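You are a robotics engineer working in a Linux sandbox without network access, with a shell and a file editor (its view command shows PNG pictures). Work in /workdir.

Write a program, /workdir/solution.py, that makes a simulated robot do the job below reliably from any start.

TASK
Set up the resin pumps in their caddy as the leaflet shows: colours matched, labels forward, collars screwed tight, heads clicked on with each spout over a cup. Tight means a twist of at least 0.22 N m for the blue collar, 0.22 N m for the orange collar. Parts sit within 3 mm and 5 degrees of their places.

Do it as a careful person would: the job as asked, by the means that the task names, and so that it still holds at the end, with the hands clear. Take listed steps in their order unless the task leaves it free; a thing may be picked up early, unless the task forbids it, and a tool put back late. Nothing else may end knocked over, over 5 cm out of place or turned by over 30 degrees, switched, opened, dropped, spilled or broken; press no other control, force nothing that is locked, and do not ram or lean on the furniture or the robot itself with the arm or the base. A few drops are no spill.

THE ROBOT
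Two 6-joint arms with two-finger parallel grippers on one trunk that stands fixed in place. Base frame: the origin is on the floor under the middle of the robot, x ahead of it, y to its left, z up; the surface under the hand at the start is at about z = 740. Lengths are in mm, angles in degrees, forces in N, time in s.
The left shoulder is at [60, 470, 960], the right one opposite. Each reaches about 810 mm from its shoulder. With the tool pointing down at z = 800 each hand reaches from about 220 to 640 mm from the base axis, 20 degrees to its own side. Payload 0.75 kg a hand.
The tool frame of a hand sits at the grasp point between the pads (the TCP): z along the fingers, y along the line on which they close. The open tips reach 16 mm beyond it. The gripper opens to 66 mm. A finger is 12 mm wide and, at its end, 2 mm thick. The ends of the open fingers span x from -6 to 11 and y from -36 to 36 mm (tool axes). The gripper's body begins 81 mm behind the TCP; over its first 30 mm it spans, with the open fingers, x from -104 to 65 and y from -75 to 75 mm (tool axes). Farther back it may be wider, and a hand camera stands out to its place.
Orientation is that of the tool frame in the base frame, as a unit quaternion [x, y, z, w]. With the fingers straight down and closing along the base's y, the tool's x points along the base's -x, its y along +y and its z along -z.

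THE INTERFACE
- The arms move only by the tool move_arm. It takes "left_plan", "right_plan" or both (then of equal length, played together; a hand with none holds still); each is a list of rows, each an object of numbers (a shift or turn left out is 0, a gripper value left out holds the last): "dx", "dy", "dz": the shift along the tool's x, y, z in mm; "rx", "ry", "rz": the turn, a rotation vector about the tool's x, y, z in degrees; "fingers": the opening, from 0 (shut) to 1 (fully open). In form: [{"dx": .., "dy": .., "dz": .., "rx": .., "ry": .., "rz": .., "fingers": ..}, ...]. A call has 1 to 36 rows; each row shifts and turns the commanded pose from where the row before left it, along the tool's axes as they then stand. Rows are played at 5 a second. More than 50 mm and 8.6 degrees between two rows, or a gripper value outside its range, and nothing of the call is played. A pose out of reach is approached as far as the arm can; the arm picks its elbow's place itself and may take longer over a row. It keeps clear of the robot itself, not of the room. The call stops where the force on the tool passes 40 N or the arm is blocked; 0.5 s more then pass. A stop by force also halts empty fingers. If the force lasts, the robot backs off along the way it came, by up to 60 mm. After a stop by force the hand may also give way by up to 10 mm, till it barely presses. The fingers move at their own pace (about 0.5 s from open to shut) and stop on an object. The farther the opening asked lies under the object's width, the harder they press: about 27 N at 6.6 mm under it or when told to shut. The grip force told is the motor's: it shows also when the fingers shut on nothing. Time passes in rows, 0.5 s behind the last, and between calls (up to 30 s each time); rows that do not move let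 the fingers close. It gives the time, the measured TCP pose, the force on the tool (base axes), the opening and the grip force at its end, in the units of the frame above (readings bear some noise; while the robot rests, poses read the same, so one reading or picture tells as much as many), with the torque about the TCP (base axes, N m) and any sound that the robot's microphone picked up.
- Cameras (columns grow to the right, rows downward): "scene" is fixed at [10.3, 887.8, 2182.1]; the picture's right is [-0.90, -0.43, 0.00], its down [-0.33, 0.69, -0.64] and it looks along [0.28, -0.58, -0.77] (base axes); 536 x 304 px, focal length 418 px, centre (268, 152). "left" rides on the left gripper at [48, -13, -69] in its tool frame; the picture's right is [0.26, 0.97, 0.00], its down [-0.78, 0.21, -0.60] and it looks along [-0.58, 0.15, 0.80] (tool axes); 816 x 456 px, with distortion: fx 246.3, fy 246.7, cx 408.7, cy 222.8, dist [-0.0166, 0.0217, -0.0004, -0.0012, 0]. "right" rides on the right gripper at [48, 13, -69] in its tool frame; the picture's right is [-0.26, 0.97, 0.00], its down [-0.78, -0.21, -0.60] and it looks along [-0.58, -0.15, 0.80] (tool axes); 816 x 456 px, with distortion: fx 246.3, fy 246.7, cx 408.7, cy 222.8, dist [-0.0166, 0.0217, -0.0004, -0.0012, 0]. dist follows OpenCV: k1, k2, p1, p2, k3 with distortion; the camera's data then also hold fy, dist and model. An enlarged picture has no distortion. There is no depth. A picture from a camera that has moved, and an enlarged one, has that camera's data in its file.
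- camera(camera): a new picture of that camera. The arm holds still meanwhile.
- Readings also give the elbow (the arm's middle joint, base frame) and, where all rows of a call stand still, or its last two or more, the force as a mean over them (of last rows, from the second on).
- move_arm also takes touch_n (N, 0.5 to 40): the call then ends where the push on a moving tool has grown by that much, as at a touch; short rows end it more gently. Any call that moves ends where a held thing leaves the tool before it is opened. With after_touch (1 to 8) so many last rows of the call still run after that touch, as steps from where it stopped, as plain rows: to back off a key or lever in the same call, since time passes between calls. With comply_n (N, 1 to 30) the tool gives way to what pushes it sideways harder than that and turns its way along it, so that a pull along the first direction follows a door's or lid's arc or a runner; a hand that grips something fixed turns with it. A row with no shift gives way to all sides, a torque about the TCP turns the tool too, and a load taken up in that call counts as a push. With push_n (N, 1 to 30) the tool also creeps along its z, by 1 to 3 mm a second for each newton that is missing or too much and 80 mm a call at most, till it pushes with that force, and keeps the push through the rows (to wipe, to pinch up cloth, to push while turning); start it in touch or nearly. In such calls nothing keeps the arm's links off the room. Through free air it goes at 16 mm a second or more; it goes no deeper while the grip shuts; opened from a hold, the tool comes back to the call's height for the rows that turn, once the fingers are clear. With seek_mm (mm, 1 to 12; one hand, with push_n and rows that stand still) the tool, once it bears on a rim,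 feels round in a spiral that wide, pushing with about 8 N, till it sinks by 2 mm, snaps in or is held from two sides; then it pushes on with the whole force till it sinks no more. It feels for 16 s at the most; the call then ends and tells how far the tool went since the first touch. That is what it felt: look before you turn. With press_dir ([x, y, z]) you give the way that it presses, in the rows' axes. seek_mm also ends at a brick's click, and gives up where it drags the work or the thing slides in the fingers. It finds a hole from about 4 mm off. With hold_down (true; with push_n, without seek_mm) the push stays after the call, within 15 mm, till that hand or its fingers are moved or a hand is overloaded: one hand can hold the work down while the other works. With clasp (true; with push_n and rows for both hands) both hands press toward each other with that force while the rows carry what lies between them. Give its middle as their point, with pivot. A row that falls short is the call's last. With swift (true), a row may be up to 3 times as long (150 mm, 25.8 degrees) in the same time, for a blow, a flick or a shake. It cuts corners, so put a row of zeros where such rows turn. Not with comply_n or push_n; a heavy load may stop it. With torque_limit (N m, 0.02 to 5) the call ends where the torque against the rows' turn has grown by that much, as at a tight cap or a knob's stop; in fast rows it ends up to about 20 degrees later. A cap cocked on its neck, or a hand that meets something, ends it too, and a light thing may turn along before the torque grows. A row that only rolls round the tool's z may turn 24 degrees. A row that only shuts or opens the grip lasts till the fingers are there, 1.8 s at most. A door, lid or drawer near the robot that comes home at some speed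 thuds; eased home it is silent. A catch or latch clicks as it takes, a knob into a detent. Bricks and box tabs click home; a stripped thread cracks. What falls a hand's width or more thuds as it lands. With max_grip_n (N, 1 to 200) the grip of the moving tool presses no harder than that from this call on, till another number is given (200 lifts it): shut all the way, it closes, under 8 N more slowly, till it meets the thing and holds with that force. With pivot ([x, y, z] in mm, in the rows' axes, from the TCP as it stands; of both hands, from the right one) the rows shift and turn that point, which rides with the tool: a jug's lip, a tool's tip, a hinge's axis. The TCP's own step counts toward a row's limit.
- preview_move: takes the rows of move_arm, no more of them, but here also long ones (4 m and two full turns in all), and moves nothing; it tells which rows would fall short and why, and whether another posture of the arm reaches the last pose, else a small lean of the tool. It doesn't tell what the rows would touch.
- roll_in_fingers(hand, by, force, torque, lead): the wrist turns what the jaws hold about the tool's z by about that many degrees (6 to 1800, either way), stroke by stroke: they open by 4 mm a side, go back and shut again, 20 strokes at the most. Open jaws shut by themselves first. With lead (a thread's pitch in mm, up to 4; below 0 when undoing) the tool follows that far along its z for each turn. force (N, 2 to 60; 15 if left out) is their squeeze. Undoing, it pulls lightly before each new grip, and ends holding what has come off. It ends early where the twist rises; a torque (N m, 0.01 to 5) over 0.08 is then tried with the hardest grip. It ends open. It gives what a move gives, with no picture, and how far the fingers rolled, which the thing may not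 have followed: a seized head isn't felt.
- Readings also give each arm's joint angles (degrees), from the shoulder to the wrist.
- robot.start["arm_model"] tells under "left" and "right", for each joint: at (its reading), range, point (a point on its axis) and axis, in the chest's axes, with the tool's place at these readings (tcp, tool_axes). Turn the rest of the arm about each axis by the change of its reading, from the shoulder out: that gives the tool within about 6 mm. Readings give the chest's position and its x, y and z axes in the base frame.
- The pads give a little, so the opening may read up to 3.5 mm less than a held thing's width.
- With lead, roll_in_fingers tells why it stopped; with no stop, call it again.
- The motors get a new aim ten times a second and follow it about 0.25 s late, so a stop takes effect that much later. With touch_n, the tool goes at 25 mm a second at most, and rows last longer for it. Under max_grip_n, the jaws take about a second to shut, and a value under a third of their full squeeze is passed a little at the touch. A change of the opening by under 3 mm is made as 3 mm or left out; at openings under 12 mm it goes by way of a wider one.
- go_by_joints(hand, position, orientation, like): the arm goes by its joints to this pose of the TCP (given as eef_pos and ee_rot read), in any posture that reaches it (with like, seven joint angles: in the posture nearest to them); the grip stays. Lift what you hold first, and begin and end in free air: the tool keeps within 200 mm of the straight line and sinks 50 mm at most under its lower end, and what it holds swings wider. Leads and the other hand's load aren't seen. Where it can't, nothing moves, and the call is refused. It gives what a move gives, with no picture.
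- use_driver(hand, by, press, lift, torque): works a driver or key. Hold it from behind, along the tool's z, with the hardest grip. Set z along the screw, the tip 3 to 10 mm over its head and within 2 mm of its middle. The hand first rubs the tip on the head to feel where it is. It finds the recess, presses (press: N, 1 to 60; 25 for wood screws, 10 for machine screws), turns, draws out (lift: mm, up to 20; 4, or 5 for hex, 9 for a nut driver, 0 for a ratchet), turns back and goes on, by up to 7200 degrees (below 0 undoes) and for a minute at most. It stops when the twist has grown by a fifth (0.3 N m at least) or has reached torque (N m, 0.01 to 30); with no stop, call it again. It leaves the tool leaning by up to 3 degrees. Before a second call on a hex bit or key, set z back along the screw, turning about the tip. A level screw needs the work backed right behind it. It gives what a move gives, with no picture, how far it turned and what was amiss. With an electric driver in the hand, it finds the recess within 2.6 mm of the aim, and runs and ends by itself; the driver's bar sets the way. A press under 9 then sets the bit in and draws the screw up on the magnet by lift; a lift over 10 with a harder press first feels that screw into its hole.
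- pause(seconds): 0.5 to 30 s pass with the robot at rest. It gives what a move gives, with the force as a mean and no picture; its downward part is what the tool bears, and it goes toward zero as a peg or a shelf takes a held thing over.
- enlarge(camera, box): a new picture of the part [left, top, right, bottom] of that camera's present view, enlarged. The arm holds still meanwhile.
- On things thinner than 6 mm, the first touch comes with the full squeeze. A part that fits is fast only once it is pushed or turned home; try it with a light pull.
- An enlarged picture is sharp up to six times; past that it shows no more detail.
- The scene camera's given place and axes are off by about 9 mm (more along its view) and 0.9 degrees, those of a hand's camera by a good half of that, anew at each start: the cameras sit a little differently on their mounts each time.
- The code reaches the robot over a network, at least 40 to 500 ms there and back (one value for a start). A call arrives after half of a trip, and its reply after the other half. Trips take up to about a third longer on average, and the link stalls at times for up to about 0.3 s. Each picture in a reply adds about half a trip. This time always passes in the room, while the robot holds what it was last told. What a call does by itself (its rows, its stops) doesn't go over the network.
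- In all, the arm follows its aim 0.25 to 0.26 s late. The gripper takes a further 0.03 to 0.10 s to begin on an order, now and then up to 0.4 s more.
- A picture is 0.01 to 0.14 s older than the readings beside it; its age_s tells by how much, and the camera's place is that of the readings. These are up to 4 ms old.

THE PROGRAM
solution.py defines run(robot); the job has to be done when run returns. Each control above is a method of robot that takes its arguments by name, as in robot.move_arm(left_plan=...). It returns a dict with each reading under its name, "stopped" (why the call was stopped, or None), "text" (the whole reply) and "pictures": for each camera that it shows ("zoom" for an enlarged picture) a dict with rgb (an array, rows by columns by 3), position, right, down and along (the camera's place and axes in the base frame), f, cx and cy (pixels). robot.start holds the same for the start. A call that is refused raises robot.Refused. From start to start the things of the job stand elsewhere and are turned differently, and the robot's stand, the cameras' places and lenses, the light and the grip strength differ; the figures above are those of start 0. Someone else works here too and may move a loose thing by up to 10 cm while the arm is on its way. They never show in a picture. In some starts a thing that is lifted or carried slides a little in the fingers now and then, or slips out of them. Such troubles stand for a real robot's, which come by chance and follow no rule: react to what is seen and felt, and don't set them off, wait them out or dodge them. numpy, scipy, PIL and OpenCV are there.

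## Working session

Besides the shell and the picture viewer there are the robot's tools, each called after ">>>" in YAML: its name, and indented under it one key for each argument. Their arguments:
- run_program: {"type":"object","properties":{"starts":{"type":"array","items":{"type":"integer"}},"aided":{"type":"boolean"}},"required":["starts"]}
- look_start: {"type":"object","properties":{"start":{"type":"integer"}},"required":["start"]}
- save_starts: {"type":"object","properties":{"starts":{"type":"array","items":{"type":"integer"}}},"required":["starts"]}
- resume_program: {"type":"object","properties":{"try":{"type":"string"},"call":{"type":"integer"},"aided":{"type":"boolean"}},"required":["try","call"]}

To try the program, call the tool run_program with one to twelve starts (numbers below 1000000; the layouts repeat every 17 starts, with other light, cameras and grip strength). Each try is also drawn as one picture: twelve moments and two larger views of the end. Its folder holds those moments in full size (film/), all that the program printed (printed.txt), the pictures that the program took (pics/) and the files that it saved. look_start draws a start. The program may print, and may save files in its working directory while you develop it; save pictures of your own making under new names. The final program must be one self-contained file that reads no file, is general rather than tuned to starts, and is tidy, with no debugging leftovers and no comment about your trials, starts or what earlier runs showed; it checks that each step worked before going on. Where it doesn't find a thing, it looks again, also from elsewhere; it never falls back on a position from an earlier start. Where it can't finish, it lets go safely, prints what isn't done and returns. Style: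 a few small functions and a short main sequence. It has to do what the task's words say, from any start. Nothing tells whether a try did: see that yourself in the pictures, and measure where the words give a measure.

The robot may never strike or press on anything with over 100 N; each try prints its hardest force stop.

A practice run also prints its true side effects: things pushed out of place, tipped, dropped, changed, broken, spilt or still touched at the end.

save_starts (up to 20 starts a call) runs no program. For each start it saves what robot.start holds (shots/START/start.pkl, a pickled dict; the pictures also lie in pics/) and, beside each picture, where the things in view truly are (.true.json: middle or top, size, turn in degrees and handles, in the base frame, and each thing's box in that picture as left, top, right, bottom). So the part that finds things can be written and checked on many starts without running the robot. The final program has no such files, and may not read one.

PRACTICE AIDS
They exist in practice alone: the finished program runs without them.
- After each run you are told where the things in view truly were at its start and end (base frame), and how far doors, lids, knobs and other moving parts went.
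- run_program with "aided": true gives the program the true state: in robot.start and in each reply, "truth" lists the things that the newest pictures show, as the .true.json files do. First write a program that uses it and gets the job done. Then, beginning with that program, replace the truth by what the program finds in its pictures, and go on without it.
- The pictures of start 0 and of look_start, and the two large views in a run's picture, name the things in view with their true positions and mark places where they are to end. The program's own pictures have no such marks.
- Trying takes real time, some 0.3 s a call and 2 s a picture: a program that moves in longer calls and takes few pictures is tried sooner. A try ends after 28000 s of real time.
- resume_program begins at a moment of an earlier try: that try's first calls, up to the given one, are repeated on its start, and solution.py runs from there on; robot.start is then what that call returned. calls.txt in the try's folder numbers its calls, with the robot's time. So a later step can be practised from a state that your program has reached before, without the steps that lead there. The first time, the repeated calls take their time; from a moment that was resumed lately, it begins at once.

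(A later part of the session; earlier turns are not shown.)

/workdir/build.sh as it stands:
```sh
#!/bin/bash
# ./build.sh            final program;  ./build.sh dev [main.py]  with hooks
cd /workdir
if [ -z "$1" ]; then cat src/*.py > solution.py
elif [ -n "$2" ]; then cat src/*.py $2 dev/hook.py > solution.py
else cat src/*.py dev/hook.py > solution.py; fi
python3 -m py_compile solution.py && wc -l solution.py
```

View /workdir/runs/050_start5106/film.png

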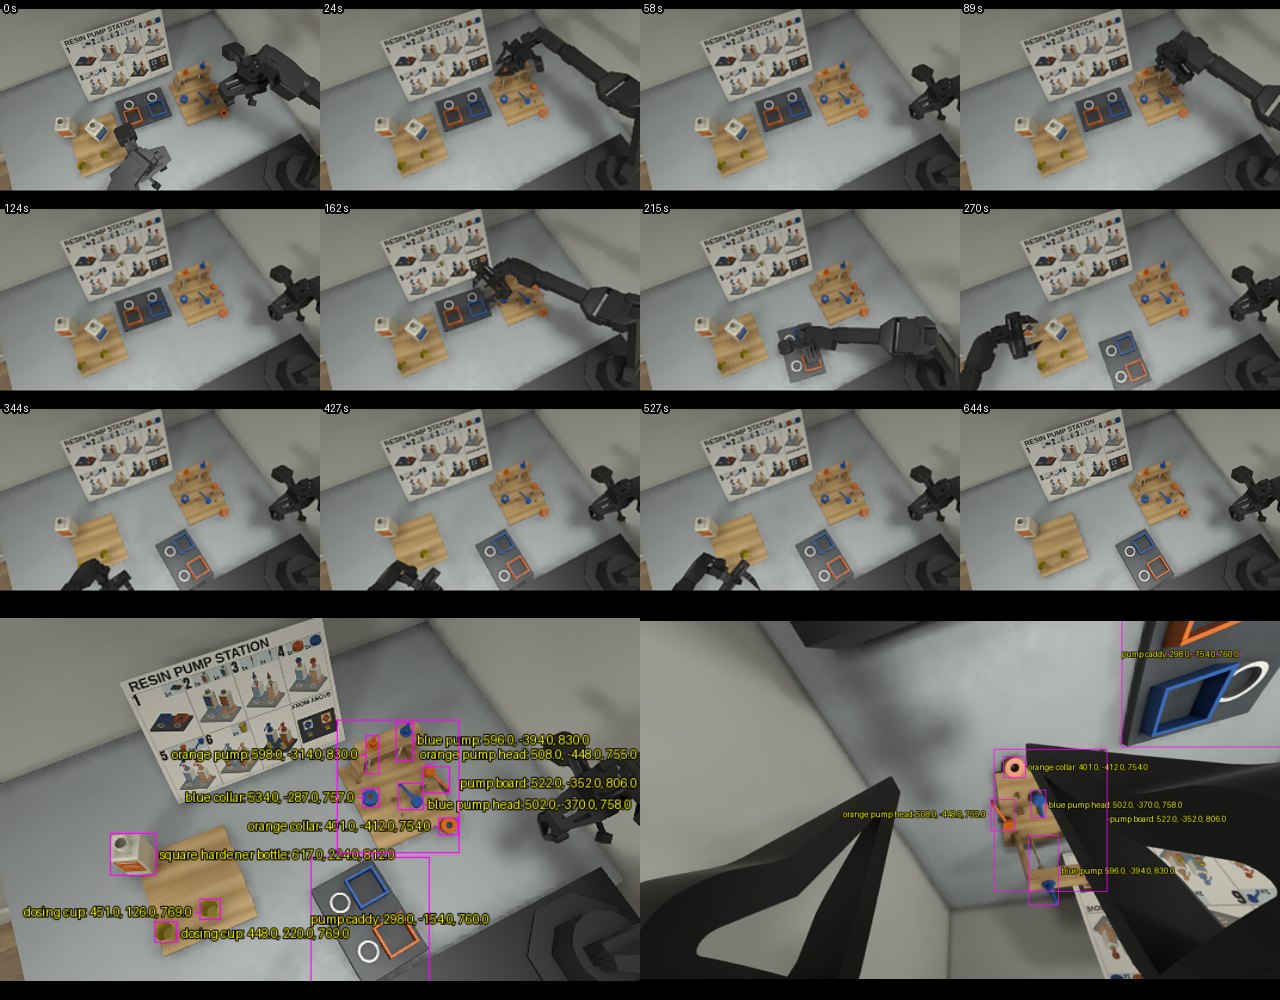

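```bash
cd /workdir; ./build.sh dev
```

```text
2588 solution.py
```

>>> run_program:
  starts: [5106]
  aided: true

```text
start 5106: the program ran to its end; ended at 1626 s after 811 calls; force stops 0; side effects: none; picture: runs/051_start5106/film.png
truly, at the start (base frame, mm): pump caddy middle [576.0, -98.0, 760.0], turned 84.0 degrees; square resin bottle middle [550.0, 118.0, 812.0], turned -60.0 degrees; blue pump middle [595.0, -391.0, 830.0], turned -93.0 degrees; dosing cup middle [451.0, 126.0, 769.0], turned 10.0 degrees; square hardener bottle middle [617.0, 224.0, 812.0], turned -111.0 degrees; orange pump middle [599.0, -311.0, 830.0], turned -93.0 degrees; dosing cup middle [448.0, 220.0, 769.0], turned -8.0 degrees; blue collar middle [535.0, -282.0, 757.0], turned -93.0 degrees; blue pump head middle [501.0, -366.0, 758.0], turned 99.0 degrees; orange collar middle [400.0, -409.0, 754.0], turned -21.0 degrees; orange pump head middle [506.0, -443.0, 755.0], turned -63.0 degrees; pump board middle [522.0, -347.0, 806.0], turned -93.0 degrees; bottle board middle [517.0, 140.0, 744.0], turned -92.0 degrees
truly, at the end (base frame, mm): pump caddy middle [325.0, -75.0, 760.0], turned -180.0 degrees; square resin bottle middle [381.0, -103.0, 820.0], turned 180.0 degrees; dosing cup middle [380.0, -43.0, 777.0], turned -46.0 degrees; square hardener bottle middle [271.0, -103.0, 820.0], turned -180.0 degrees; dosing cup middle [271.0, -42.0, 777.0], turned -113.0 degrees; blue collar middle [381.0, -103.0, 880.0], turned -103.0 degrees; blue pump head middle [380.0, -77.0, 921.0], turned -178.0 degrees; orange collar middle [271.0, -103.0, 880.0], turned 172.0 degrees; orange pump head middle [271.0, -77.0, 921.0], turned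 -179.0 degrees; pump board middle [522.0, -347.0, 806.0], turned -93.0 degrees
the orange head cannot be set down as it is held
All done.
```

```bash
cd /workdir; ls; wc -l src/*.py; diff -rq src /tmp/src_049; cat src/i_hands.py
```

```text
__pycache__
build.sh
dev
pics
runs
shots
solution.py
src
start0
v
   242 src/a_geometry.py
   117 src/b_world.py
   271 src/c_arm.py
   267 src/d_vision.py
   243 src/e_find.py
   186 src/f_plan.py
   186 src/g_look.py
   267 src/h_grip.py
   424 src/i_hands.py
   208 src/j_steps.py
    57 src/z_main.py
  2468 total
# ---------------------------------------------------------------- taking and letting go

HEADROOM = {"bottle": 4, "pump": 4, "collar": 7.5, "head": 7.5, "cup": 4}  # how far above its place a thing may bear
NUDGED = np.array([1, 1, 0.1, 0.1, 0.1, 0.5])  # how far the work may have shifted a thing that stands in it
SHEEN = np.array([1.5, 0, 1.5, 0, 2, 0])  # how far a cup's glossy sides mislead the camera of the hand that holds it


def has_moved(thing, before):
    change = untwist(inv(before) @ thing.pose())
    return norm(thing.middle() - carry(before, thing.centre)) > 14 or norm(change[3:]) > 14


def approach(arm, thing, grip, opening, posture):
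    """Goes to a posture short of a grip and then closer, making sure that the thing is still there."""
    before = thing.pose()
    make_way(arm)
    go(arm, posture, opening)
    for short in (BACK_OFF, 0.55 * BACK_OFF):
        settle(arm, thing.pose() @ grip @ shift(z=-short), 3, tries=2)
        if not recognise(arm, thing) or has_moved(thing, before):
            raise Trouble(f"the {thing} is not where it was")
    settle(arm, thing.pose() @ grip @ shift(z=-short), 2.5, tries=2)


def close_on(arm, thing, grip, width, posture):
    """Moves in from a posture short of the grip and pinches the thing."""
    approach(arm, thing, grip, opening_for(width), posture)
    if settle(arm, thing.pose() @ grip, 2.2, tries=4, blocked=7) < 5:
        centre(arm, thing.pose() @ grip)
        set_fingers(arm, 0, max_grip_n=SQUEEZE[thing.kind])
        if -7 < arm.opening - width < 8:
            return
    thing.loosen(spread(5, 5) if thing.kind in LIES else FLAT / 5)
    let_go(arm, opening_for(width))
    raise Trouble(f"the fingers did not get hold of the {thing}")


def hold(arm, thing, grip):
    """From now on the thing goes with this hand."""
    thing.put(arm.pose() @ inv(grip), spread(2, 3), arm)
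    arm.held, arm.width = thing, arm.opening


def still_holds(arm):
    return arm.opening > arm.width - 5


def check_grip(arm, *also, slid=1.0):
    """Measures how the held thing sits in the fingers; gives whether it showed, and a picture with these points too."""
    thing = arm.held
    if not still_holds(arm):
        raise Trouble(f"the {thing} has slipped out of the fingers")
    thing.loosen(slid * spread(1.5, 2))
    picture = photograph(arm, np.vstack([thing.marks(100, 15), *also]))
    return confirm(picture, thing) or refit(picture, thing), picture


def let_go(arm, opening):
    """Opens the fingers and draws them back."""
    if arm.held and arm.held.parent is arm:
        arm.held.put(arm.held.pose(), spread(3, 4))
    set_fingers(arm, opening)
    arm.held = None
    slide(arm, arm.pose() @ shift(z=-BACK_OFF))


def pick_up(thing, options, grip):
    arm, (pose, width) = options.arm, options.grips.one(grip)
    try:
        close_on(arm, thing, pose, width, options.q[0][grip])
    except Trouble:
        options.grips.costs[:, options.grips.widths == width] += 1
        raise
    thing.taken_from = thing.pose()
    hold(arm, thing, pose)
    slide(arm, shift(z=LIFT[thing.kind]) @ arm.pose(), 10)
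    check_grip(arm)


def hand_over(giver, grip, width):
    """Passes what one hand holds to the other, which takes it with this grip."""
    thing, taker = giver.held, giver.other()
    offering, waiting = meeting(giver, thing, grip)
    go(giver, offering)
    check_grip(giver)
    close_on(taker, thing, grip, width, waiting)
    hold(taker, thing, grip)
    let_go(giver, opening_for(giver.width))
    check_grip(taker)
    park(giver)


def landmarks(base):
    """The things that show where a base is: with a pump, also its bottle and the collar that is screwed onto that."""
    if base.kind != "pump":
        return [base]
    collar = world.one("collar", base.colour)
    return [world.one("bottle", base.colour), base] + [collar] * collar.fast


def compare(arm, place, watched):
    """Measures the held thing against the base of its place."""
    thing = arm.held
    seat = carry(place.pose(), thing.corners[thing.corners[:, 2] > -20] * 1.2)
    seen, *pictures = check_grip(arm, seat, slid=0.2)
    if watched:
        thing.loosen(SHEEN * (thing.kind == "cup"))
        pictures.append(photograph(arm.other(), np.vstack([thing.marks(100, 10 if seen else 40), seat])))
        seen = confirm(pictures[1], thing) or refit(pictures[1], thing) or seen
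    if place.base and not seen:
        raise Trouble(f"the {thing} does not show in the fingers")
    if place.base and not sum(confirm(picture, mark) for picture in pictures for mark in landmarks(place.base)):
        base = landmarks(place.base)[0]
        before = base.pose()
        if not recognise(arm.other() if watched else arm, base) or has_moved(base, before):
            raise Trouble(f"the {base} is not where it was")


def vagueness(thing, base):
    """The level direction in which it is least clear where a thing's foot is over a base, as long as the doubt."""
    foot = carry(thing.pose(), thing.corners[:, 2].min() * UP)[0]
    H = (adjoint(shift(*-foot)) @ (thing.jacobian() - base.jacobian()))[:2]
    sizes, ways = np.linalg.eigh(H @ world.covariance @ H.T)
    return np.r_[ways[:, -1], 0] * np.sqrt(sizes[-1])


def call_watcher(arm, place, directions):
    """Brings the other hand's camera to look at a place from a side not yet listed, and lists it; tells whether it could."""
    spot, vague = place.pose()[:3, 3] + 20 * UP, unit(vagueness(arm.held, place.base))
    unlike = directions[-2:] + [spot - arm.camera.pose()[:3, 3], vague - 0.45 * UP, -vague - 0.45 * UP]
    with contextlib.suppress(Trouble):
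        watcher = look([arm.other()], spot, 160, 65, unlike, arm.held, place.heights[0])
        directions.append(spot - watcher.camera.pose()[:3, 3])
        return True


def size_up(arm, place, directions):
    """Measures the held thing against its place from one side after another till that is clear; tells whether it is watched."""
    watched = False
    landmarks(place.base)[0].loosen(NUDGED)
    for _ in range(3):
        watched = call_watcher(arm, place, directions) or watched
        compare(arm, place, watched)
        if norm(vagueness(arm.held, place.base)) < 1.3:
            break
    return watched


def wiggle(arm, point):
    """Moves this point of the tool round a small spiral and back to its middle; gives why it stopped, if it did."""
    angles = np.arange(0, 1100, 45)
    spiral = carry(turn("z", angles), [(1, 0, 0)])[:, 0] * np.interp(angles, (0, 900, 1080), (1.5, 4.5, 0))[:, None]
    return follow(arm, [fine_step(arm, point, aside, weights=(4, 4, 0.2)) for aside in spiral], 2, 1)


def ease_down(arm, goal, point, rim, loose=True):
    """Lowers the tool towards goal in small steps till it bears on something; gives how far it stays above.

    Till it is past the rim, the wrist steers it; where a loose fit catches, it is wiggled once.
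    """
    def miss():
        return (carry(goal, point) - carry(arm.pose(), point))[0]

    reach = -arm.screws(arm.pose()[:3, 3])[2, 1]
    pressed, waited, wiggles = 0, 0, int(loose)
    while miss()[2] < 1.5:
        height, steering, sink = -miss()[2], 0.7 * (-miss()[2] > rim - 3 and pressed < 3), 0
        if pressed < 0.66 * reach + 2 * (wiggles < loose) + 8 * (height > rim + 5):
            waited = waited + 1 if height < rim + 7 and steering * norm(miss()[:2]) > 1 and waited < 2 else 0
            sink, turning = 0 if waited else 3, untwist(goal @ inv(arm.pose()))[3:] * steering
            move = np.r_[miss()[:2] * steering, -sink]
            if follow(arm, [fine_step(arm, point, move, turning, (4, 4, 1 if sink else 0.2), sink > 0)]):
                raise Trouble(f"the {arm.name} hand was stopped")
        elif wiggles and height > 3:
            wiggle(arm, point)
            wiggles -= 1
        else:
            break
        sunk = height + miss()[2]
        pressed = 0 if sunk > 2.5 else max(pressed + sink - sunk, 0)
    if pressed > 3:
        strain_by(arm, np.eye(6)[1] * (1 - pressed) / reach)
    return -miss()[2]


def askew(thing, place):
    return angle_between(thing.pose()[:3, 2], place.pose()[:3, 2]) > 8


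def has_tipped(arm, place):
    """A cup is held so lightly that it turns in the fingers, rather than stop the hand, when it catches."""
    return arm.held.kind == "cup" and check_grip(arm, slid=2)[0] and askew(arm.held, place)


def bring_over(arm, place):
    """Carries the held thing to above its place; gives the turn in which it will sit."""
    thing = arm.held
    grips = Grips(inv(thing.local)[None], [arm.width], place.extra[:, None])
    options = Options(arm, thing, place.pose(), place.heights[0], grips)
    options.costs += detour(options, arm.joints(), options.q[2])
    heading = next(options.ranked(), None)
    if heading is None:
        raise Trouble(f"the {thing} cannot be set down as it is held")
    make_way(arm)
    go(arm, options.q[2][heading])
    check_grip(arm)
    return turn("z", HEADINGS[heading[0]])


def lower(arm, place, heading, watched):
    """Lowers the held thing into its place, looking on the way; if it tips or catches, lifts it and gives False."""
    thing = arm.held
    for height in place.heights:
        goal = shift(z=height) @ place.pose() @ heading @ inv(thing.local)
        if askew(thing, place) or settle(arm, goal, 2.5, carry(thing.local, -height * UP), tries=2, blocked=8) > 10:
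            break
        compare(arm, place, watched)
    else:
        above = ease_down(arm, place.pose() @ heading @ inv(thing.local), thing.local[:3, 3], height - 10)
        if not place.base or above < HEADROOM[thing.kind] and not has_tipped(arm, place):
            return True
    slide(arm, shift(z=place.heights[0] + place.pose()[2, 3] - thing.pose()[2, 3]) @ arm.pose(), 10)
    return False


def set_down(arm, place):
    """Sets the held thing down in its place; starts anew, watched from another side, if it turns in the fingers or catches."""
    thing, directions = arm.held, []
    if place.base:
        thing.seats[place.base] = place.local
    for _ in range(4):
        heading = bring_over(arm, place)
        if not askew(thing, place) and lower(arm, place, heading, place.base and size_up(arm, place, directions)):
            thing.put(likeness(thing, place.pose() @ heading, thing.pose()), spread(2, 3), place.base)
            return make_way(arm)
    raise Trouble(f"the {thing} does not go into its place")


def plan_drag(thing, frame, grips):
    """The options, grip and shift that best drag a thing into the open; the grips are given in a frame on it."""
    drags = turn("z", HEADINGS)[:, None] @ shift(np.arange(10, 71, 10)) @ turn("z", -HEADINGS)[:, None]
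    ends, choices = carry(drags[:, -1], thing.middle())[:, 0], []
    ways = np.flatnonzero(in_work_area(ends - (60, 0, 0)))
    for arm in world.arms:
        options = Options(arm, thing, frame, 10, grips)
        distances = options.room.tree.query
        free = distances(carry(drags, thing.marks(60)))[0].min(2).sum(1) + 3 * distances(ends + 80 * UP)[0]
        for grip, way in itertools.product(itertools.islice(options.ranked(), 25), ways):
            pose, width = grips.one(grip)
            path = follow_range(arm, options.room, drags[way] @ frame @ pose, options.q[1][grip], width)
            if len(path) == len(drags[way]):
                choices.append((options.costs[grip] + 2 * strain(path[-1]) - free[way] / 50, options, grip, drags[way, -1]))
    if not choices:
        raise Trouble(f"no grip takes the {thing}")
    return min(choices, key=lambda choice: choice[0])[1:]


def pinch_foot(bottle):
    """Takes a lying bottle by its foot and drags it; gives the shift."""
    lean = np.arange(-90, 91, 10)
    grips = Grips(shift(z=14) @ turn("y", lean), 0 * lean + 56, 0.0, (0, 90, 180, 270))
    options, grip, drag = plan_drag(bottle, bottle.pose(), grips)
    close_on(options.arm, bottle, *grips.one(grip), options.q[0][grip])
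    slide(options.arm, drag @ options.arm.pose(), 8)
    let_go(options.arm, FULL_OPENING)
    return drag


def hook_top(thing):
    """Drags a thing with the fingertips on it or in its hole; they stand a little apart, so that shutting frees it."""
    top = shift(*thing.middle()[:2], thing.marks(300)[:, 2].max() - 3)
    lean, roll = combos(range(0, 51, 10), range(0, 360, 30))
    tips = Grips(turn("y", 180 + lean) @ turn("z", roll) @ shift(*-FINGERTIPS), 0 * lean, lean / 20)
    options, grip, drag = plan_drag(thing, top, tips)
    arm, pose = options.arm, inv(thing.pose()) @ top @ tips.poses[grip]
    approach(arm, thing, pose, 5, options.q[0][grip])
    settle(arm, shift(z=9) @ thing.pose() @ pose, 2, tries=3)
    ease_down(arm, shift(z=-7) @ thing.pose() @ pose, FINGERTIPS, 8, loose=False)
    for move in (shift(z=-6), drag, shift(z=12)):
        slide(arm, move @ arm.pose(), 8)
    let_go(arm, 0)
    return drag


def draw_out(thing):
    """Drags a thing that no grip lifts out into the open."""
    drag = pinch_foot(thing) if thing.kind == "bottle" else hook_top(thing)
    thing.put(drag @ thing.pose(), spread(8, 12))


def carry_towards(thing, goal):
    """Takes a thing to its place or, failing that, to where it can be taken better."""
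    for padding in (PADDING, 0, -4):
        cost, options, grip, second, place = plan_transfer(thing, goal, padding)
        if np.isfinite(cost):
            break
    else:
        return draw_out(thing)
    arm = options.arm
    pick_up(thing, options, grip)
    if second:
        hand_over(arm, *options.grips.one(second))
        arm = arm.other()
    set_down(arm, place)
    let_go(arm, opening_for(arm.width))


def lay_aside(arm):
    """Lifts what the hand holds and leaves it in a free place or where it came from, as low as the hand can go."""
    thing = arm.held
    with contextlib.suppress(Trouble):
        slide(arm, shift(z=LIFT[thing.kind]) @ arm.pose())
    places = [*rest_places(thing), Place(thing, None, thing.taken_from, (LIFT[thing.kind], 10)), *lying_places(arm)]
    for spare, place in itertools.product((0, 5, 12, 30), places):
        with contextlib.suppress(Trouble):
            if still_holds(arm):
                return set_down(arm, Place(thing, place.base, shift(z=spare) @ place.local, place.heights, place.extra))


def recover():
    """Empties the hands after a step has gone wrong."""
    for arm in world.arms:
        thing = arm.held
        if thing:
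            if still_holds(arm):
                lay_aside(arm)
            lost = not still_holds(arm)
            with contextlib.suppress(Trouble):
                let_go(arm, opening_for(arm.width))
            thing.known = not lost


# ---------------------------------------------------------------- drawing the caddy within reach

WORK_PLACE = np.array([335.0, -75.0, 180.0])
LAG_PER_MM = 2.3


def flat_pose(place):
    return shift(place[..., 0], place[..., 1], TABLE) @ turn("z", place[..., 2])


@functools.cache
def caddy_grips(caddy):
    """Grips on the two inner pocket walls together, and for a long reach on one outer wall."""
    y, flip, lean, side = combos((12, 20, 28, 36, 44), (90, -90), range(-40, 41, 10), (-14, -7, 0, 7, 14))
    tips = turn("y", 180 + lean) @ turn("x", side) @ shift(z=-13)
    both = shift(0, y, 25 + np.abs(side) / 3) @ turn("z", flip) @ tips
    one = [shift(x, y, 26) @ turn("z", flip) @ tips for x in (-86, 86)]
    cost = np.abs(side) / 5 + np.abs(lean) / 40
    grips = Grips(np.vstack([both] + one), np.repeat([52.5, 4.8, 4.8], len(y)), np.r_[cost, cost + 9, cost + 9], [0])
    hands = {width: hand_pieces(1, opening_for(width))[5:] for width in set(grips.widths)}
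    cross_walls = caddy.cloud[np.abs(caddy.cloud[:, 1] - POCKET["blue"][1]) > 28]
    for kind, width in enumerate(grips.widths):
        gap = -depth_inside(hands[width], carry(inv(grips.poses[0, kind]), cross_walls))
        grips.costs[0, kind] += 2 * ramp(gap, 14, 5) if gap > 5 else np.inf
    return grips


def caddy_way(caddy, room):
    """Poses along which the caddy slides to the work place, as clear of other things as can be."""
    start = np.r_[caddy.pose()[:2, 3], WORK_PLACE[2] + wrap(yaw_of(caddy.pose()) - WORK_PLACE[2])]
    rim, draw = caddy.pieces[0].skin(14), np.random.default_rng(0)
    rim = rim[(rim[:, 2] < 8) & (np.abs(rim[:, :2] / (110, 75)).max(1) > 0.9)]
    best, least = np.array([start + (WORK_PLACE - start) * share for share in (0, 0.3, 0.6, 1)]), np.inf
    for trial in range(600):
        stops = best + draw.normal(size=(4, 3)) * np.outer((0, 1, 1, 0.3), (1, 1, 0.6)) * trial * (600 - trial) / 4000
        path = np.vstack([np.linspace(a, b, 12, endpoint=False) for a, b in zip(stops, stops[1:])] + [stops[-1]])
        points = carry(flat_pose(path), rim)
        gaps = np.minimum(room.tree.query(points, distance_upper_bound=30)[0], points[..., 0] - STAND_FRONT).min(1)
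        tight, length = ramp(gaps, 30, 0), norm(np.diff(stops, axis=0) * (1, 1, 1.5), axis=1).sum()
        cost = (8 * np.maximum(tight - tight[0] * (gaps[0] < 20) / 2, 0).max() ** 2 + 4 * tight.mean()
                + length / 150 + norm((stops[-1] - WORK_PLACE) / (15, 20, 8)) ** 2)
        if cost < least:
            best, least, way = stops, cost, path
    return flat_pose(way)


def haul(arm, room, poses, width):
    """Takes the hand that holds the caddy through these poses; gives by how much the caddy's turn lags at the end.

    The lag shows in how far the walls prise the fingers open, and the hand turns on by as much.
    A hand that pushes away from its shoulder dips, so it is aimed higher.
    """
    shut, lead, lag = arm.opening, 0, 0
    reach = norm(poses[:, :2, 3] - arm.shoulder[:2], axis=1)
    poses = shift(z=np.clip(reach - np.minimum.accumulate(reach), 0, 5)) @ poses
    for part in np.array_split(poses, 3) + [poses[[-1] * 4]] * 2:
        turned = turn("z", np.linspace(lead, lag, len(part) + 1)[1:]) @ part
        turned[:, :3, 3] = part[:, :3, 3]
        path = follow_range(arm, room, turned, arm.joints(), width)
        stopped = not len(path) or follow(arm, path, 8, 3)
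        lead, lag = lag, -np.sign(arm.torque[2]) * LAG_PER_MM * max(arm.opening - shut, 0) * (width > 10)
        if stopped or len(path) < len(part):
            break
    return lag


def drag_caddy(caddy, leeway):
    """Takes the caddy by its pocket walls as far along its way as one grip allows; tells whether it was there."""
    arm = by_nearness(caddy.middle())[0]
    locate(caddy, 1, [arm])
    options = Options(arm, caddy, caddy.pose(), 10, caddy_grips(caddy))
    way = caddy_way(caddy, options.room)
    if norm(untwist(inv(caddy.pose()) @ way[-1]) / (22, 22, 99, 99, 99, 10)) < leeway:
        return True
    choices = []
    for grip in itertools.islice(options.ranked(), 60):
        width = options.grips.widths[grip[1]]
        path = follow_range(arm, options.room, way @ options.grips.poses[grip], options.q[1][grip], width)
        if len(path) > 3:
            choices.append((options.costs[grip] + strain(path).mean() - 12 * len(path) / len(way), grip, width, len(path)))
    if not choices:
        raise Trouble("the caddy is out of reach")
    _, grip, width, count = min(choices)
    options.grips.costs[grip] += 1
    close_on(arm, caddy, options.grips.poses[grip], width, options.q[0][grip])
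    lag = haul(arm, options.room, way[:count if width > 10 else min(count, 12)] @ inv(way[0]) @ arm.pose(), width)
    T = shift(*arm.pose()[:3, 3]) @ turn("z", -lag) @ shift(*-arm.pose()[:3, 3]) @ arm.pose() @ inv(options.grips.poses[grip])
    caddy.put(flat_pose(np.r_[T[:2, 3], yaw_of(T)]), FLAT / 3)
    relax(arm)
    let_go(arm, opening_for(width))
    return False
```

```bash
cd /workdir; cat src/j_steps.py src/z_main.py
```

```text
# ---------------------------------------------------------------- the steps of the leaflet

COLLAR_RESTING, COLLAR_HOME, COLLAR_GRIP, COLLAR_WIDTH = -3.7, -12.9, 15.0, 35.7
PITCH, STROKE = 3.0, 268
TWISTS = (0.3, 0.28, 0.26)  # N m; the lesser ones are for fingers that slip before the first
HEAD_HOME, HEAD_TOP = 24.0, 25.0


def learn_label(bottle):
    """Looks at a bottle from one side after another till its label shows."""
    directions = []
    while len(directions) < 4 and not label_of(bottle):
        view(bottle, 55, directions)
    return label_of(bottle)


def place_for(thing, colour):
    """Where the leaflet puts a thing; None for a bottle whose label does not show."""
    caddy = world.one("caddy")
    if thing.kind == "bottle":
        if not learn_label(thing):
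            return None
        thing.colour, face = label_of(thing)
        return Place(thing, caddy, shift(*POCKET[thing.colour], CADDY_FLOOR) @ turn("z", -90 * face), (48, 34))
    if thing.kind == "cup":
        return Place(thing, caddy, shift(*RING[colour], CADDY_FLOOR), (32, 18))
    if thing.kind == "pump":
        return Place(thing, world.one("bottle", colour), shift(z=BOTTLE_HEIGHT), PUMP_HEIGHTS)
    pump = world.one("pump", colour)
    if thing.kind == "collar":
        return Place(thing, pump, shift(z=COLLAR_RESTING), (54, 34, 16))
    forward = turn("z", yaw_of(caddy.pose()) - 90 - yaw_of(pump.pose()))
    return Place(thing, pump, shift(z=HEAD_HOME) @ forward, (32, 22))


def misplacement(thing, place):
    """How far a thing is from its place: aside and above in mm, tilted and turned in degrees."""
    T = inv(place.pose()) @ thing.pose()
    return norm(T[:2, 3]), T[2, 3], angle_between(T[:3, 2], UP), yaw_of(T) * (SYMMETRY[thing.kind] > 0)


def sits(thing, place):
    aside, above, tilted, turned = misplacement(thing, place)
    return aside < 4.5 and above < HEADROOM[thing.kind] and tilted < 8 and abs(turned) < 30


def centre_on(thing, base, doubt, height=None):
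    """Takes a round thing to be upright on the axis of its base, at this height or as high as it was."""
    height = height or (inv(base.pose()) @ thing.pose())[2, 3]
    thing.put(likeness(thing, base.pose() @ shift(z=height), thing.pose()), doubt, base)


def install(thing, colour=None):
    """Brings a thing into its place and sees that it sits there."""
    for _ in range(5):
        locate(thing, 1)
        place = place_for(thing, colour)
        if place and sits(thing, place):
            return thing.put(thing.pose(), spread(0.5, 0.5), place.base)
        carry_towards(thing, place)
    raise Trouble(f"the {thing} does not get to its place")


def from_above(thing, tool, width, headings=HEADINGS):
    """The arm, grip, width and posture with which a tool pose on a thing's axis is best reached."""
    grips, choices = Grips(tool[None], [width], 0.0, headings), []
    for arm in world.arms:
        options = Options(arm, thing, thing.pose(), 0, grips)
        choices += [(options.costs[grip] + abs(options.q[1][grip][5]) / 90, options, grip) for grip in options.ranked()]
    if not choices:
        raise Trouble(f"the {thing} cannot be reached from above")
    _, options, grip = min(choices, key=lambda choice: choice[0])
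    return options.arm, thing, *grips.one(grip), options.q[0][grip]


def spin(arm, angle, pace, sink=0.0, **options):
    """Turns the tool about its axis by the last joint while it sinks by so much; gives why it stopped."""
    end = fine_step(arm, (0, 0, 0), -sink * UP, sinking=True) + angle * np.eye(6)[5]
    return follow(arm, np.linspace(arm.joints(), end, int(abs(angle) / 5) + 2)[1:], 35, pace, **options)


def stroke(arm, collar, angle, pace, torque):
    """Takes a fresh grip on the collar and screws it on; tells whether it came to resist with this torque."""
    set_fingers(arm, opening_for(COLLAR_WIDTH))
    spin(arm, -STROKE / 2 - arm.readings[5], 8)
    goal = likeness(collar, collar.pose(), arm.pose() @ turn("y", 180)) @ shift(z=COLLAR_GRIP) @ turn("y", 180)
    settle(arm, goal, 2, tries=3)
    centre(arm, goal)
    set_fingers(arm, 0)
    if abs(arm.opening - COLLAR_WIDTH + 1) > 3:
        raise Trouble(f"the fingers have missed the {collar}")
    start, thread = arm.readings[5], max(collar.local[2, 3] - COLLAR_HOME, 0)
    stopped = spin(arm, angle, pace, min(angle * PITCH / 360, thread), torque_limit=torque)
    collar.local = shift(z=-min((arm.readings[5] - start) * PITCH / 360, thread)) @ collar.local
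    return "torque" in (stopped or "")


def tighten(collar):
    """Screws a collar down till it resists, proves the twist slowly, and sees that it is all the way down."""
    arm, *grip = from_above(collar, shift(z=COLLAR_GRIP) @ turn("y", 180), COLLAR_WIDTH)
    bottle, pump = world.one("bottle", collar.colour), world.one("pump", collar.colour)
    close_on(arm, *grip)
    collar.put(shift(*collar.middle() - collar.centre), spread(1, 1), pump)
    try:
        tight = any(stroke(arm, collar, STROKE, 8, 0.15) and any(stroke(arm, collar, 24, 1, torque) for torque in TWISTS)
                    for _ in range(8))
    finally:
        let_go(arm, opening_for(COLLAR_WIDTH))
        centre_on(collar, pump, (0.4, 0.4, 3, 3, 3, 3))
        bottle.loosen(2 * NUDGED)
    locate(collar, 2)
    _, above, tilted, _ = misplacement(collar, place_for(collar, collar.colour))
    if not tight or above + COLLAR_RESTING > COLLAR_HOME + 4.5 or tilted > 6:
        raise Trouble(f"the {collar} is not screwed tight")


def press_till_snap(arm, head):
    """Pushes straight down with the fingertips, harder and harder and rocking them in between, till the head snaps."""
    per_newton, force = -np.degrees(arm.screws(carry(arm.pose(), FINGERTIPS)[0])[2]) / 1000 / JOINT_STIFFNESS, 0
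    for more in (20, 5, 5):
        if not head.fast:
            if strain_by(arm, more * per_newton):
                return
            force += more
        if not head.fast and wiggle(arm, FINGERTIPS):
            return
    strain_by(arm, -force * per_newton)


def click_on(head):
    """Presses a head onto its stem."""
    arm, _, grip, _, posture = from_above(head, shift(z=HEAD_TOP) @ turn("y", 180) @ shift(*-FINGERTIPS), 0)
    approach(arm, head, grip, 15, posture)
    goal = shift(*carry(head.pose(), HEAD_TOP * UP)[0]) @ turn("z", yaw_of(arm.pose())) @ turn("x", 180) @ shift(*-FINGERTIPS)
    settle(arm, goal @ shift(z=-6), 2, tries=3)
    ease_down(arm, goal @ shift(z=3), FINGERTIPS, 5, loose=False)
    press_till_snap(arm, head)
    slide(arm, arm.pose() @ shift(z=-BACK_OFF))
    head.loosen(spread(1, 4))


def aim_spout(head):
    """Turns a head till its spout points at the ring."""
    for _ in range(5):
        head.loosen(spread(1, 3))
        locate(head, 2)
        turned = misplacement(head, place_for(head, head.colour))[3]
        if abs(turned) < (3 if head.fast else 2):
            return
        arm, *grip = from_above(head, shift(z=22) @ turn("y", 180), 26, [0, 180])
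        close_on(arm, *grip)
        head.loosen(spread(1, 3))
        track(photograph(arm, head.marks(100, 12)), head)
        turned = misplacement(head, place_for(head, head.colour))[3]
        spin(arm, turned, 1)
        head.local = head.local @ turn("z", -turned)
        let_go(arm, opening_for(26))
    raise Trouble(f"the spout of the {head} does not stay over its ring")


def fit_pump(pump):
    install(pump, pump.colour)
    centre_on(pump, pump.parent, spread(0.4, 0.4), BOTTLE_HEIGHT)


def fit_collar(collar):
    install(collar, collar.colour)
    tighten(collar)
    centre_on(collar, world.one("pump", collar.colour), spread(0.4, 0.4))
    collar.fast = True


def fit_head(head):
    """Sets a head on, aims it and clicks it home; one that pops loose while it is turned is clicked on again."""
    for _ in range(4):
        if not head.fast:
            install(head, head.colour)
            aim_spout(head)
        if not head.fast:
            click_on(head)
        aim_spout(head)
        if head.fast:
            return
    raise Trouble(f"the {head} does not click")


def bring_caddy():
    caddy = world.one("caddy")
    if not any(drag_caddy(caddy, leeway) for leeway in np.linspace(1, 1.8, 7)):
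        raise Trouble("the caddy does not come within reach")
    world.one("rack").loosen(FLAT / 3)
    find_rack()
    check_loose_things()


def attempt(step, *arguments):
    """Does a step, and does it again from the beginning if it goes wrong; tells whether it worked."""
    for _ in range(6):
        try:
            step(*arguments)
            return True
        except Exception as trouble:
            print(trouble)
                recover()
    return False


def furnish(robot):
    """Sets up the arms and the things to be found."""
    world.begin(robot)
    world.arms += [Arm("left", 1), Arm("right", -1)]
    world.things += [Thing("caddy", caddy_pieces()), Thing("leaflet", leaflet_pieces()),
                     Thing("rack", rack_pieces(*COLOURS)), Thing("board", board_pieces())]
    for colour in COLOURS:
        world.things += [Thing("bottle", bottle_pieces()), Thing("pump", pump_pieces(colour), colour),
                         Thing("collar", collar_pieces(colour), colour), Thing("head", head_pieces(colour), colour),
                         Thing("cup", cup_pieces())]


def fit_bottles():
    for bottle in sorted(world.all("bottle"), key=lambda bottle: bottle.middle()[0]):
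        install(bottle)


def fit_cup(colour):
    """Sets the nearest free cup in a ring, and again if it has caught on the rim and leans."""
    ring = carry(world.one("caddy").pose(), (*RING[colour], 0))
    free = [cup for cup in world.all("cup") if cup.colour in (None, colour)]
    cup = min(free, key=lambda cup: (cup.colour != colour, norm(cup.middle() - ring)))
    cup.colour = colour
    for _ in range(3):
        install(cup, colour)
        cup.loosen(spread(2, 10))
        locate(cup, 2)
        if sits(cup, place_for(cup, colour)):
            return
    raise Trouble(f"the {cup} does not stand upright in its ring")


def look_over():
    """Sees that the later steps have left spouts and cups as they should be."""
    for colour in COLOURS:
        fit_head(world.one("head", colour))
    for colour in COLOURS:
        fit_cup(colour)


def leaflet_steps():
    """What is to be done, in the order of the leaflet."""
    steps = [("bottles in their pockets", fit_bottles)]
    steps += [(f"{colour} pump in its bottle", fit_pump, world.one("pump", colour)) for colour in COLOURS]
    steps += [(f"{colour} collar tight", fit_collar, world.one("collar", colour)) for colour in COLOURS]
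    steps += [(f"{colour} head clicked on", fit_head, world.one("head", colour)) for colour in COLOURS]
    return steps + [(f"cup under the {colour} spout", fit_cup, colour) for colour in COLOURS] + [("last look", look_over)]


def run(robot):
    furnish(robot)
    todo = [("finding the parts", survey), ("caddy within reach", bring_caddy)] + leaflet_steps()
    while todo and attempt(*todo[0][1:]):
        todo.pop(0)
    for arm in world.arms:
        attempt(park, arm)
    print("Not done: " + ", ".join(step[0] for step in todo) if todo else "All done.")
```

```bash
cd /workdir; cat src/g_look.py src/b_world.py
```

```text
# ---------------------------------------------------------------- looking

SEARCH_SPOTS = [(540, -70), (480, -330), (500, 160), (440, -480), (630, 200), (610, -400), (400, 280),
                (330, -80), (300, -320), (300, 150), (650, 50), (640, -200), (560, 380), (300, -520), (580, -560)]
LOOSE = ("bottle", "collar", "head", "cup")


def by_nearness(point):
    return sorted(world.arms, key=lambda arm: norm(arm.shoulder - point))


def make_way(arm):
    """Takes the other arm aside, unless it holds something."""
    if not arm.other().held:
        try:
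            park(arm.other())
        except Trouble:
            if not arm.held:
                park(arm)
                park(arm.other())


def look(arms, target, *wishes):
    """Brings the camera that is best placed to look at a target, the first arm's if it is about as good; gives that arm."""
    choices = [(cost + 2.5 * rank, q, arm) for rank, arm in enumerate(arms) for cost, q in viewpoints(arm, target, *wishes)]
    if not choices:
        raise Trouble("no camera can get a view")
    _, q, arm = min(choices, key=lambda choice: choice[0])
    make_way(arm)
    go(arm, q, FULL_OPENING)
    return arm


def find_fingers(arm):
    """Learns how the camera sits on its mount from where the fingers show."""
    picture = photograph(arm, carry(arm.pose(), combos((-25, 25), (-55, 55), (-25, 25)).T))
    starts = arm.pose() @ shift(*arm.mount[:3, :3] @ combos((-6, 0, 6), (-6, 0, 6), (-15, -5, 5, 15)))
    fit = max((Fit(picture, arm.hand, T, np.diag(spread(3, 0.4) ** 2)) for T in starts), key=lambda fit: fit.contrast)
    if fit.quality > 0.7:
        world.fuse(fit.residual, fit.noise)
    return fit.quality > 0.7


def confirm(picture, thing):
    """Tells whether a thing shows where it is believed to be, and learns what the picture tells of it."""
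    found = track(picture, thing)
    if found:
        set_label(thing, thing.labels + read_label(picture, thing, thing.pose()))
    return found


def refit(picture, thing):
    """Finds a thing that has slid or tipped a little from where it is believed to be."""
    changes, pivot = np.vstack([np.zeros(6), np.diag(spread(7, 18)), -np.diag(spread(7, 18))]), thing.pivot()
    if thing.parent in world.arms:
        changes = np.vstack([changes, np.outer((-50, -40, -30, -9, 9, 30, 40, 50), np.eye(6)[4])])
    starts = [thing.pose() @ pivot @ twist(change) @ inv(pivot) for change in changes]
    fit = max((Fit(picture, thing, T, thing.covariance(spread(4, 7))) for T in starts), key=lambda fit: fit.quality)
    if fit.quality < GOOD_FIT + 0.12 or match(picture, thing, fit.T)[0] < 0.3:
        return False
    thing.put(fit.T, spread(6, 8), thing.parent)
    world.fuse(fit.residual, fit.noise)
    return True


def recognise(arm, thing):
    """Looks at a thing from where the arm stands, and round about if it has moved; tells whether it was found."""
    picture = photograph(arm, thing.marks(100, 12))
    if confirm(picture, thing) or thing.kind in LIES and refit(picture, thing):
        return True
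    fit = discover(photograph(arm, thing.marks(100, 110)), thing, thing.middle())
    if fit:
        adopt(fit)
    return bool(fit) and confirm(photograph(arm, thing.marks(100, 12)), thing)


def view(thing, slant, directions, arms=None):
    """Looks at a thing from another direction than those listed and adds it to them; tells whether it was found."""
    arm = look(arms or by_nearness(thing.middle()), thing.middle(), 130 + thing.radius, slant, directions, thing)
    directions.append(thing.middle() - arm.camera.pose()[:3, 3])
    return recognise(arm, thing)


def scan(spot, things, slant):
    """Looks over the table round a spot for these things; gives places where their colours show unexplained."""
    arm = look(by_nearness(spot), spot, 330, slant)
    picture = photograph(arm, spot + combos((-150, 150), (-150, 150), (0, 90)).T)
    for thing in world.all("caddy", "rack", "board"):
        if thing.known:
            track(picture, thing)
    for thing in things:
        fit = not thing.known and discover(picture, thing)
        if fit:
            adopt(fit)
            confirm(picture, thing)
    return [lead for thing in things if not thing.known for lead in likely_spots(picture, thing)[:1]]


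def search(*things, near=None, count=40):
    """Looks over the table, from one place after another and closer at what may be them, till these things are found."""
    spots = [np.array([*spot, TABLE + 10]) for spot in SEARCH_SPOTS]
    if near is not None:
        spots = sorted(spots + [np.r_[near[:2], TABLE + 10]], key=lambda spot: norm(spot - near))
    agenda, followed = [(spot, slant) for slant in (15, 45) for spot in spots], []
    for _ in range(count):
        if agenda and not all(thing.known for thing in things):
            spot, slant = agenda.pop(0)
            with contextlib.suppress(Trouble):
                for lead in scan(spot, things, slant):
                    tried = sum(norm(lead - other) < 70 for other in followed)
                    if tried < 2:
                        followed.append(lead)
                        agenda.insert(1 + 3 * tried, (lead, 20 + 25 * tried))
    missing = [str(thing) for thing in things if not thing.known]
    if missing:
        raise Trouble("cannot find the " + ", ".join(missing))


def sight(thing, views, arms):
    """Looks at a thing till it has been seen from so many sides; tells whether it was seen at all."""
    directions, found = [], 0
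    for slant in (15, 45, 35, 25, 50)[:views + 2]:
        found += found < views and view(thing, slant, directions, arms)
    return found > 0


def locate(thing, views=2, arms=None):
    """Makes sure where a thing is; if it is gone, looks where it may have dropped into, and then everywhere."""
    if thing.known and sight(thing, views, arms):
        return
    if thing.fast:
        raise Trouble(f"cannot make out the {thing}")
    last = thing.middle() if thing.middle()[2] > TABLE else None
    for base, local in thing.seats.items():
        thing.put(base.pose() @ local, spread(3, 3), base)
        if sight(thing, views, arms):
            return
    for _ in range(3):
        thing.known = False
        search(thing, near=last)
        if sight(thing, views, arms):
            return
    thing.known = False
    raise Trouble(f"cannot make out the {thing}")


def find_leaflet(leaflet):
    for y in (-100, 0, -200):
        if not leaflet.known:
            spot = np.array([740, y, TABLE + 60])
            arm = look(world.arms[::-1], spot, 470, 55, [(0.3, 1, -0.7), (0.3, -1, -0.7)])
            place_leaflet(leaflet, photograph(arm, spot + combos((-150, 300), (-400, 400), (-60, 260)).T))


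def find_rack():
    rack = world.one("rack")
    locate(rack, 1)
    rack.shape(rack_pieces())
    for pump in world.all("pump"):
        pump.seats[rack] = shift(*RACK_HOLE[pump.colour])
        pump.put(rack.pose() @ pump.seats[rack], spread(1.5, 1.5))


def check_loose_things():
    for thing in sorted(world.all(*LOOSE), key=lambda thing: thing.middle()[1]):
        locate(thing, 1)


def survey():
    """Finds everything on the table, and learns the errors of both arms from the caddy."""
    for arm in world.arms:
        park(arm)
        for y in (350, 250, 150):
            if find_fingers(arm):
                break
            look([arm], np.array([300, y * arm.side, TABLE]), 330, 10)
    for arm in world.arms[::-1]:
        locate(world.one("caddy"), 4, [arm])
    find_rack()
    find_leaflet(world.one("leaflet"))
    search(*world.all(*LOOSE))
    with contextlib.suppress(Trouble):
        search(world.one("board"), near=world.all("bottle")[0].middle(), count=5)
    check_loose_things()


# ---------------------------------------------------------------- what is known of the world

class World:
    """The robot, the things, and the covariance of all that is estimated."""

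    def begin(self, robot):
        self.robot, self.frames, self.things, self.arms = robot, [], [], []
        self.covariance = np.zeros((0, 0))

    def enrol(self, frame, spread):
        """Adds the frame's unknowns to the filter and gives their place in it."""
        count = len(self.covariance)
        self.frames.append(frame)
        self.covariance = np.pad(self.covariance, (0, len(spread)))
        block = slice(count, count + len(spread))
        self.covariance[block, block] = np.diag(np.square(spread))
        return block

    def fuse(self, residual, noise):
        """An iterated Kalman update; residual() gives the misfit and its Jacobian."""
        P, done = self.covariance, np.zeros(len(self.covariance))
        for _ in range(3):
            misfit, H = residual()
            gain = np.linalg.solve(H @ P @ H.T + noise, H @ P).T
            step = gain @ (H @ done - misfit) - done
            for frame in self.frames:
                frame.nudge(step[frame.block])
            done += step
        P = P - gain @ H @ P
        self.covariance = (P + P.T) / 2

    def all(self, *kinds):
        return [thing for thing in self.things if thing.kind in kinds]

    def one(self, kind, colour=None):
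        return next(thing for thing in self.all(kind) if thing.colour == colour)

    def solids(self, *without):
        """Everything with a known place that can hide or be hit."""
        things = self.things + [arm.hand for arm in self.arms]
        return [thing for thing in things if thing.known and thing not in without]


world = World()


class Frame:
    """A pose that is estimated relative to a parent, or to the robot's base."""

    def __init__(self, parent, local, spread):
        self.parent, self.local = parent, local
        self.block = world.enrol(self, spread)

    def pose(self):
        return self.parent.pose() @ self.local if self.parent else self.local

    def jacobian(self):
        """How the pose moves, in base axes, with each unknown of the filter."""
        J = self.parent.jacobian() if self.parent else np.zeros((6, len(world.covariance)))
        J[:, self.block] = adjoint(self.pose())
        return J

    def nudge(self, step):
        self.local = self.local @ twist(step)


def spread(mm, degrees):
    return np.repeat([mm, degrees], 3).astype(float)


class Thing(Frame):
    """A body made of convex pieces."""

    def __init__(self, kind, pieces, colour=None):
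        super().__init__(None, np.eye(4), np.zeros(6))
        self.kind, self.colour, self.known = kind, colour, False
        self.fast = False  # screwed tight or clicked on
        self.taken_from = None  # its pose before it was last picked up
        self.seats = {}  # for each thing that it might have dropped into: its pose on that
        self.labels = np.zeros((4, 3))  # of a bottle: how often each face showed blue, orange or blank
        self.shape(pieces)

    def shape(self, pieces):
        self.pieces, self.corners = pieces, np.vstack([piece.corners for piece in pieces])
        self.centre, self.radius = ball_around(self.corners)
        self.cloud = np.vstack([piece.skin(3 + self.radius / 50) for piece in pieces])

    def __str__(self):
        return f"{self.colour} {self.kind}" if self.colour else self.kind

    def middle(self):
        return carry(self.pose(), self.centre)[0]

    def marks(self, count, margin=0.0):
        """Some points on the thing, in the base frame, or this much farther out."""
        points = self.cloud[::len(self.cloud) // count + 1]
        return carry(self.pose(), points + margin * unit(points - self.centre))

    def pivot(self):
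        """The frame about which the thing would slide and tip: the hand that holds it, or its own middle."""
        return inv(self.local) if self.parent in world.arms else shift(*self.centre)

    def covariance(self, doubt):
        A = adjoint(self.pivot())
        return A @ np.diag(np.square(doubt)) @ A.T

    def loosen(self, doubt):
        """The thing may have moved by so much along and about the axes of its pivot."""
        world.covariance[self.block, self.block] += self.covariance(doubt)

    def put(self, T, doubt, parent=None):
        """Takes the thing to be at T and to go with parent, whatever was believed before."""
        self.parent, self.local, self.known = parent, inv(parent.pose()) @ T if parent else T, True
        world.covariance[self.block, :] = world.covariance[:, self.block] = 0
        self.loosen(doubt)
```

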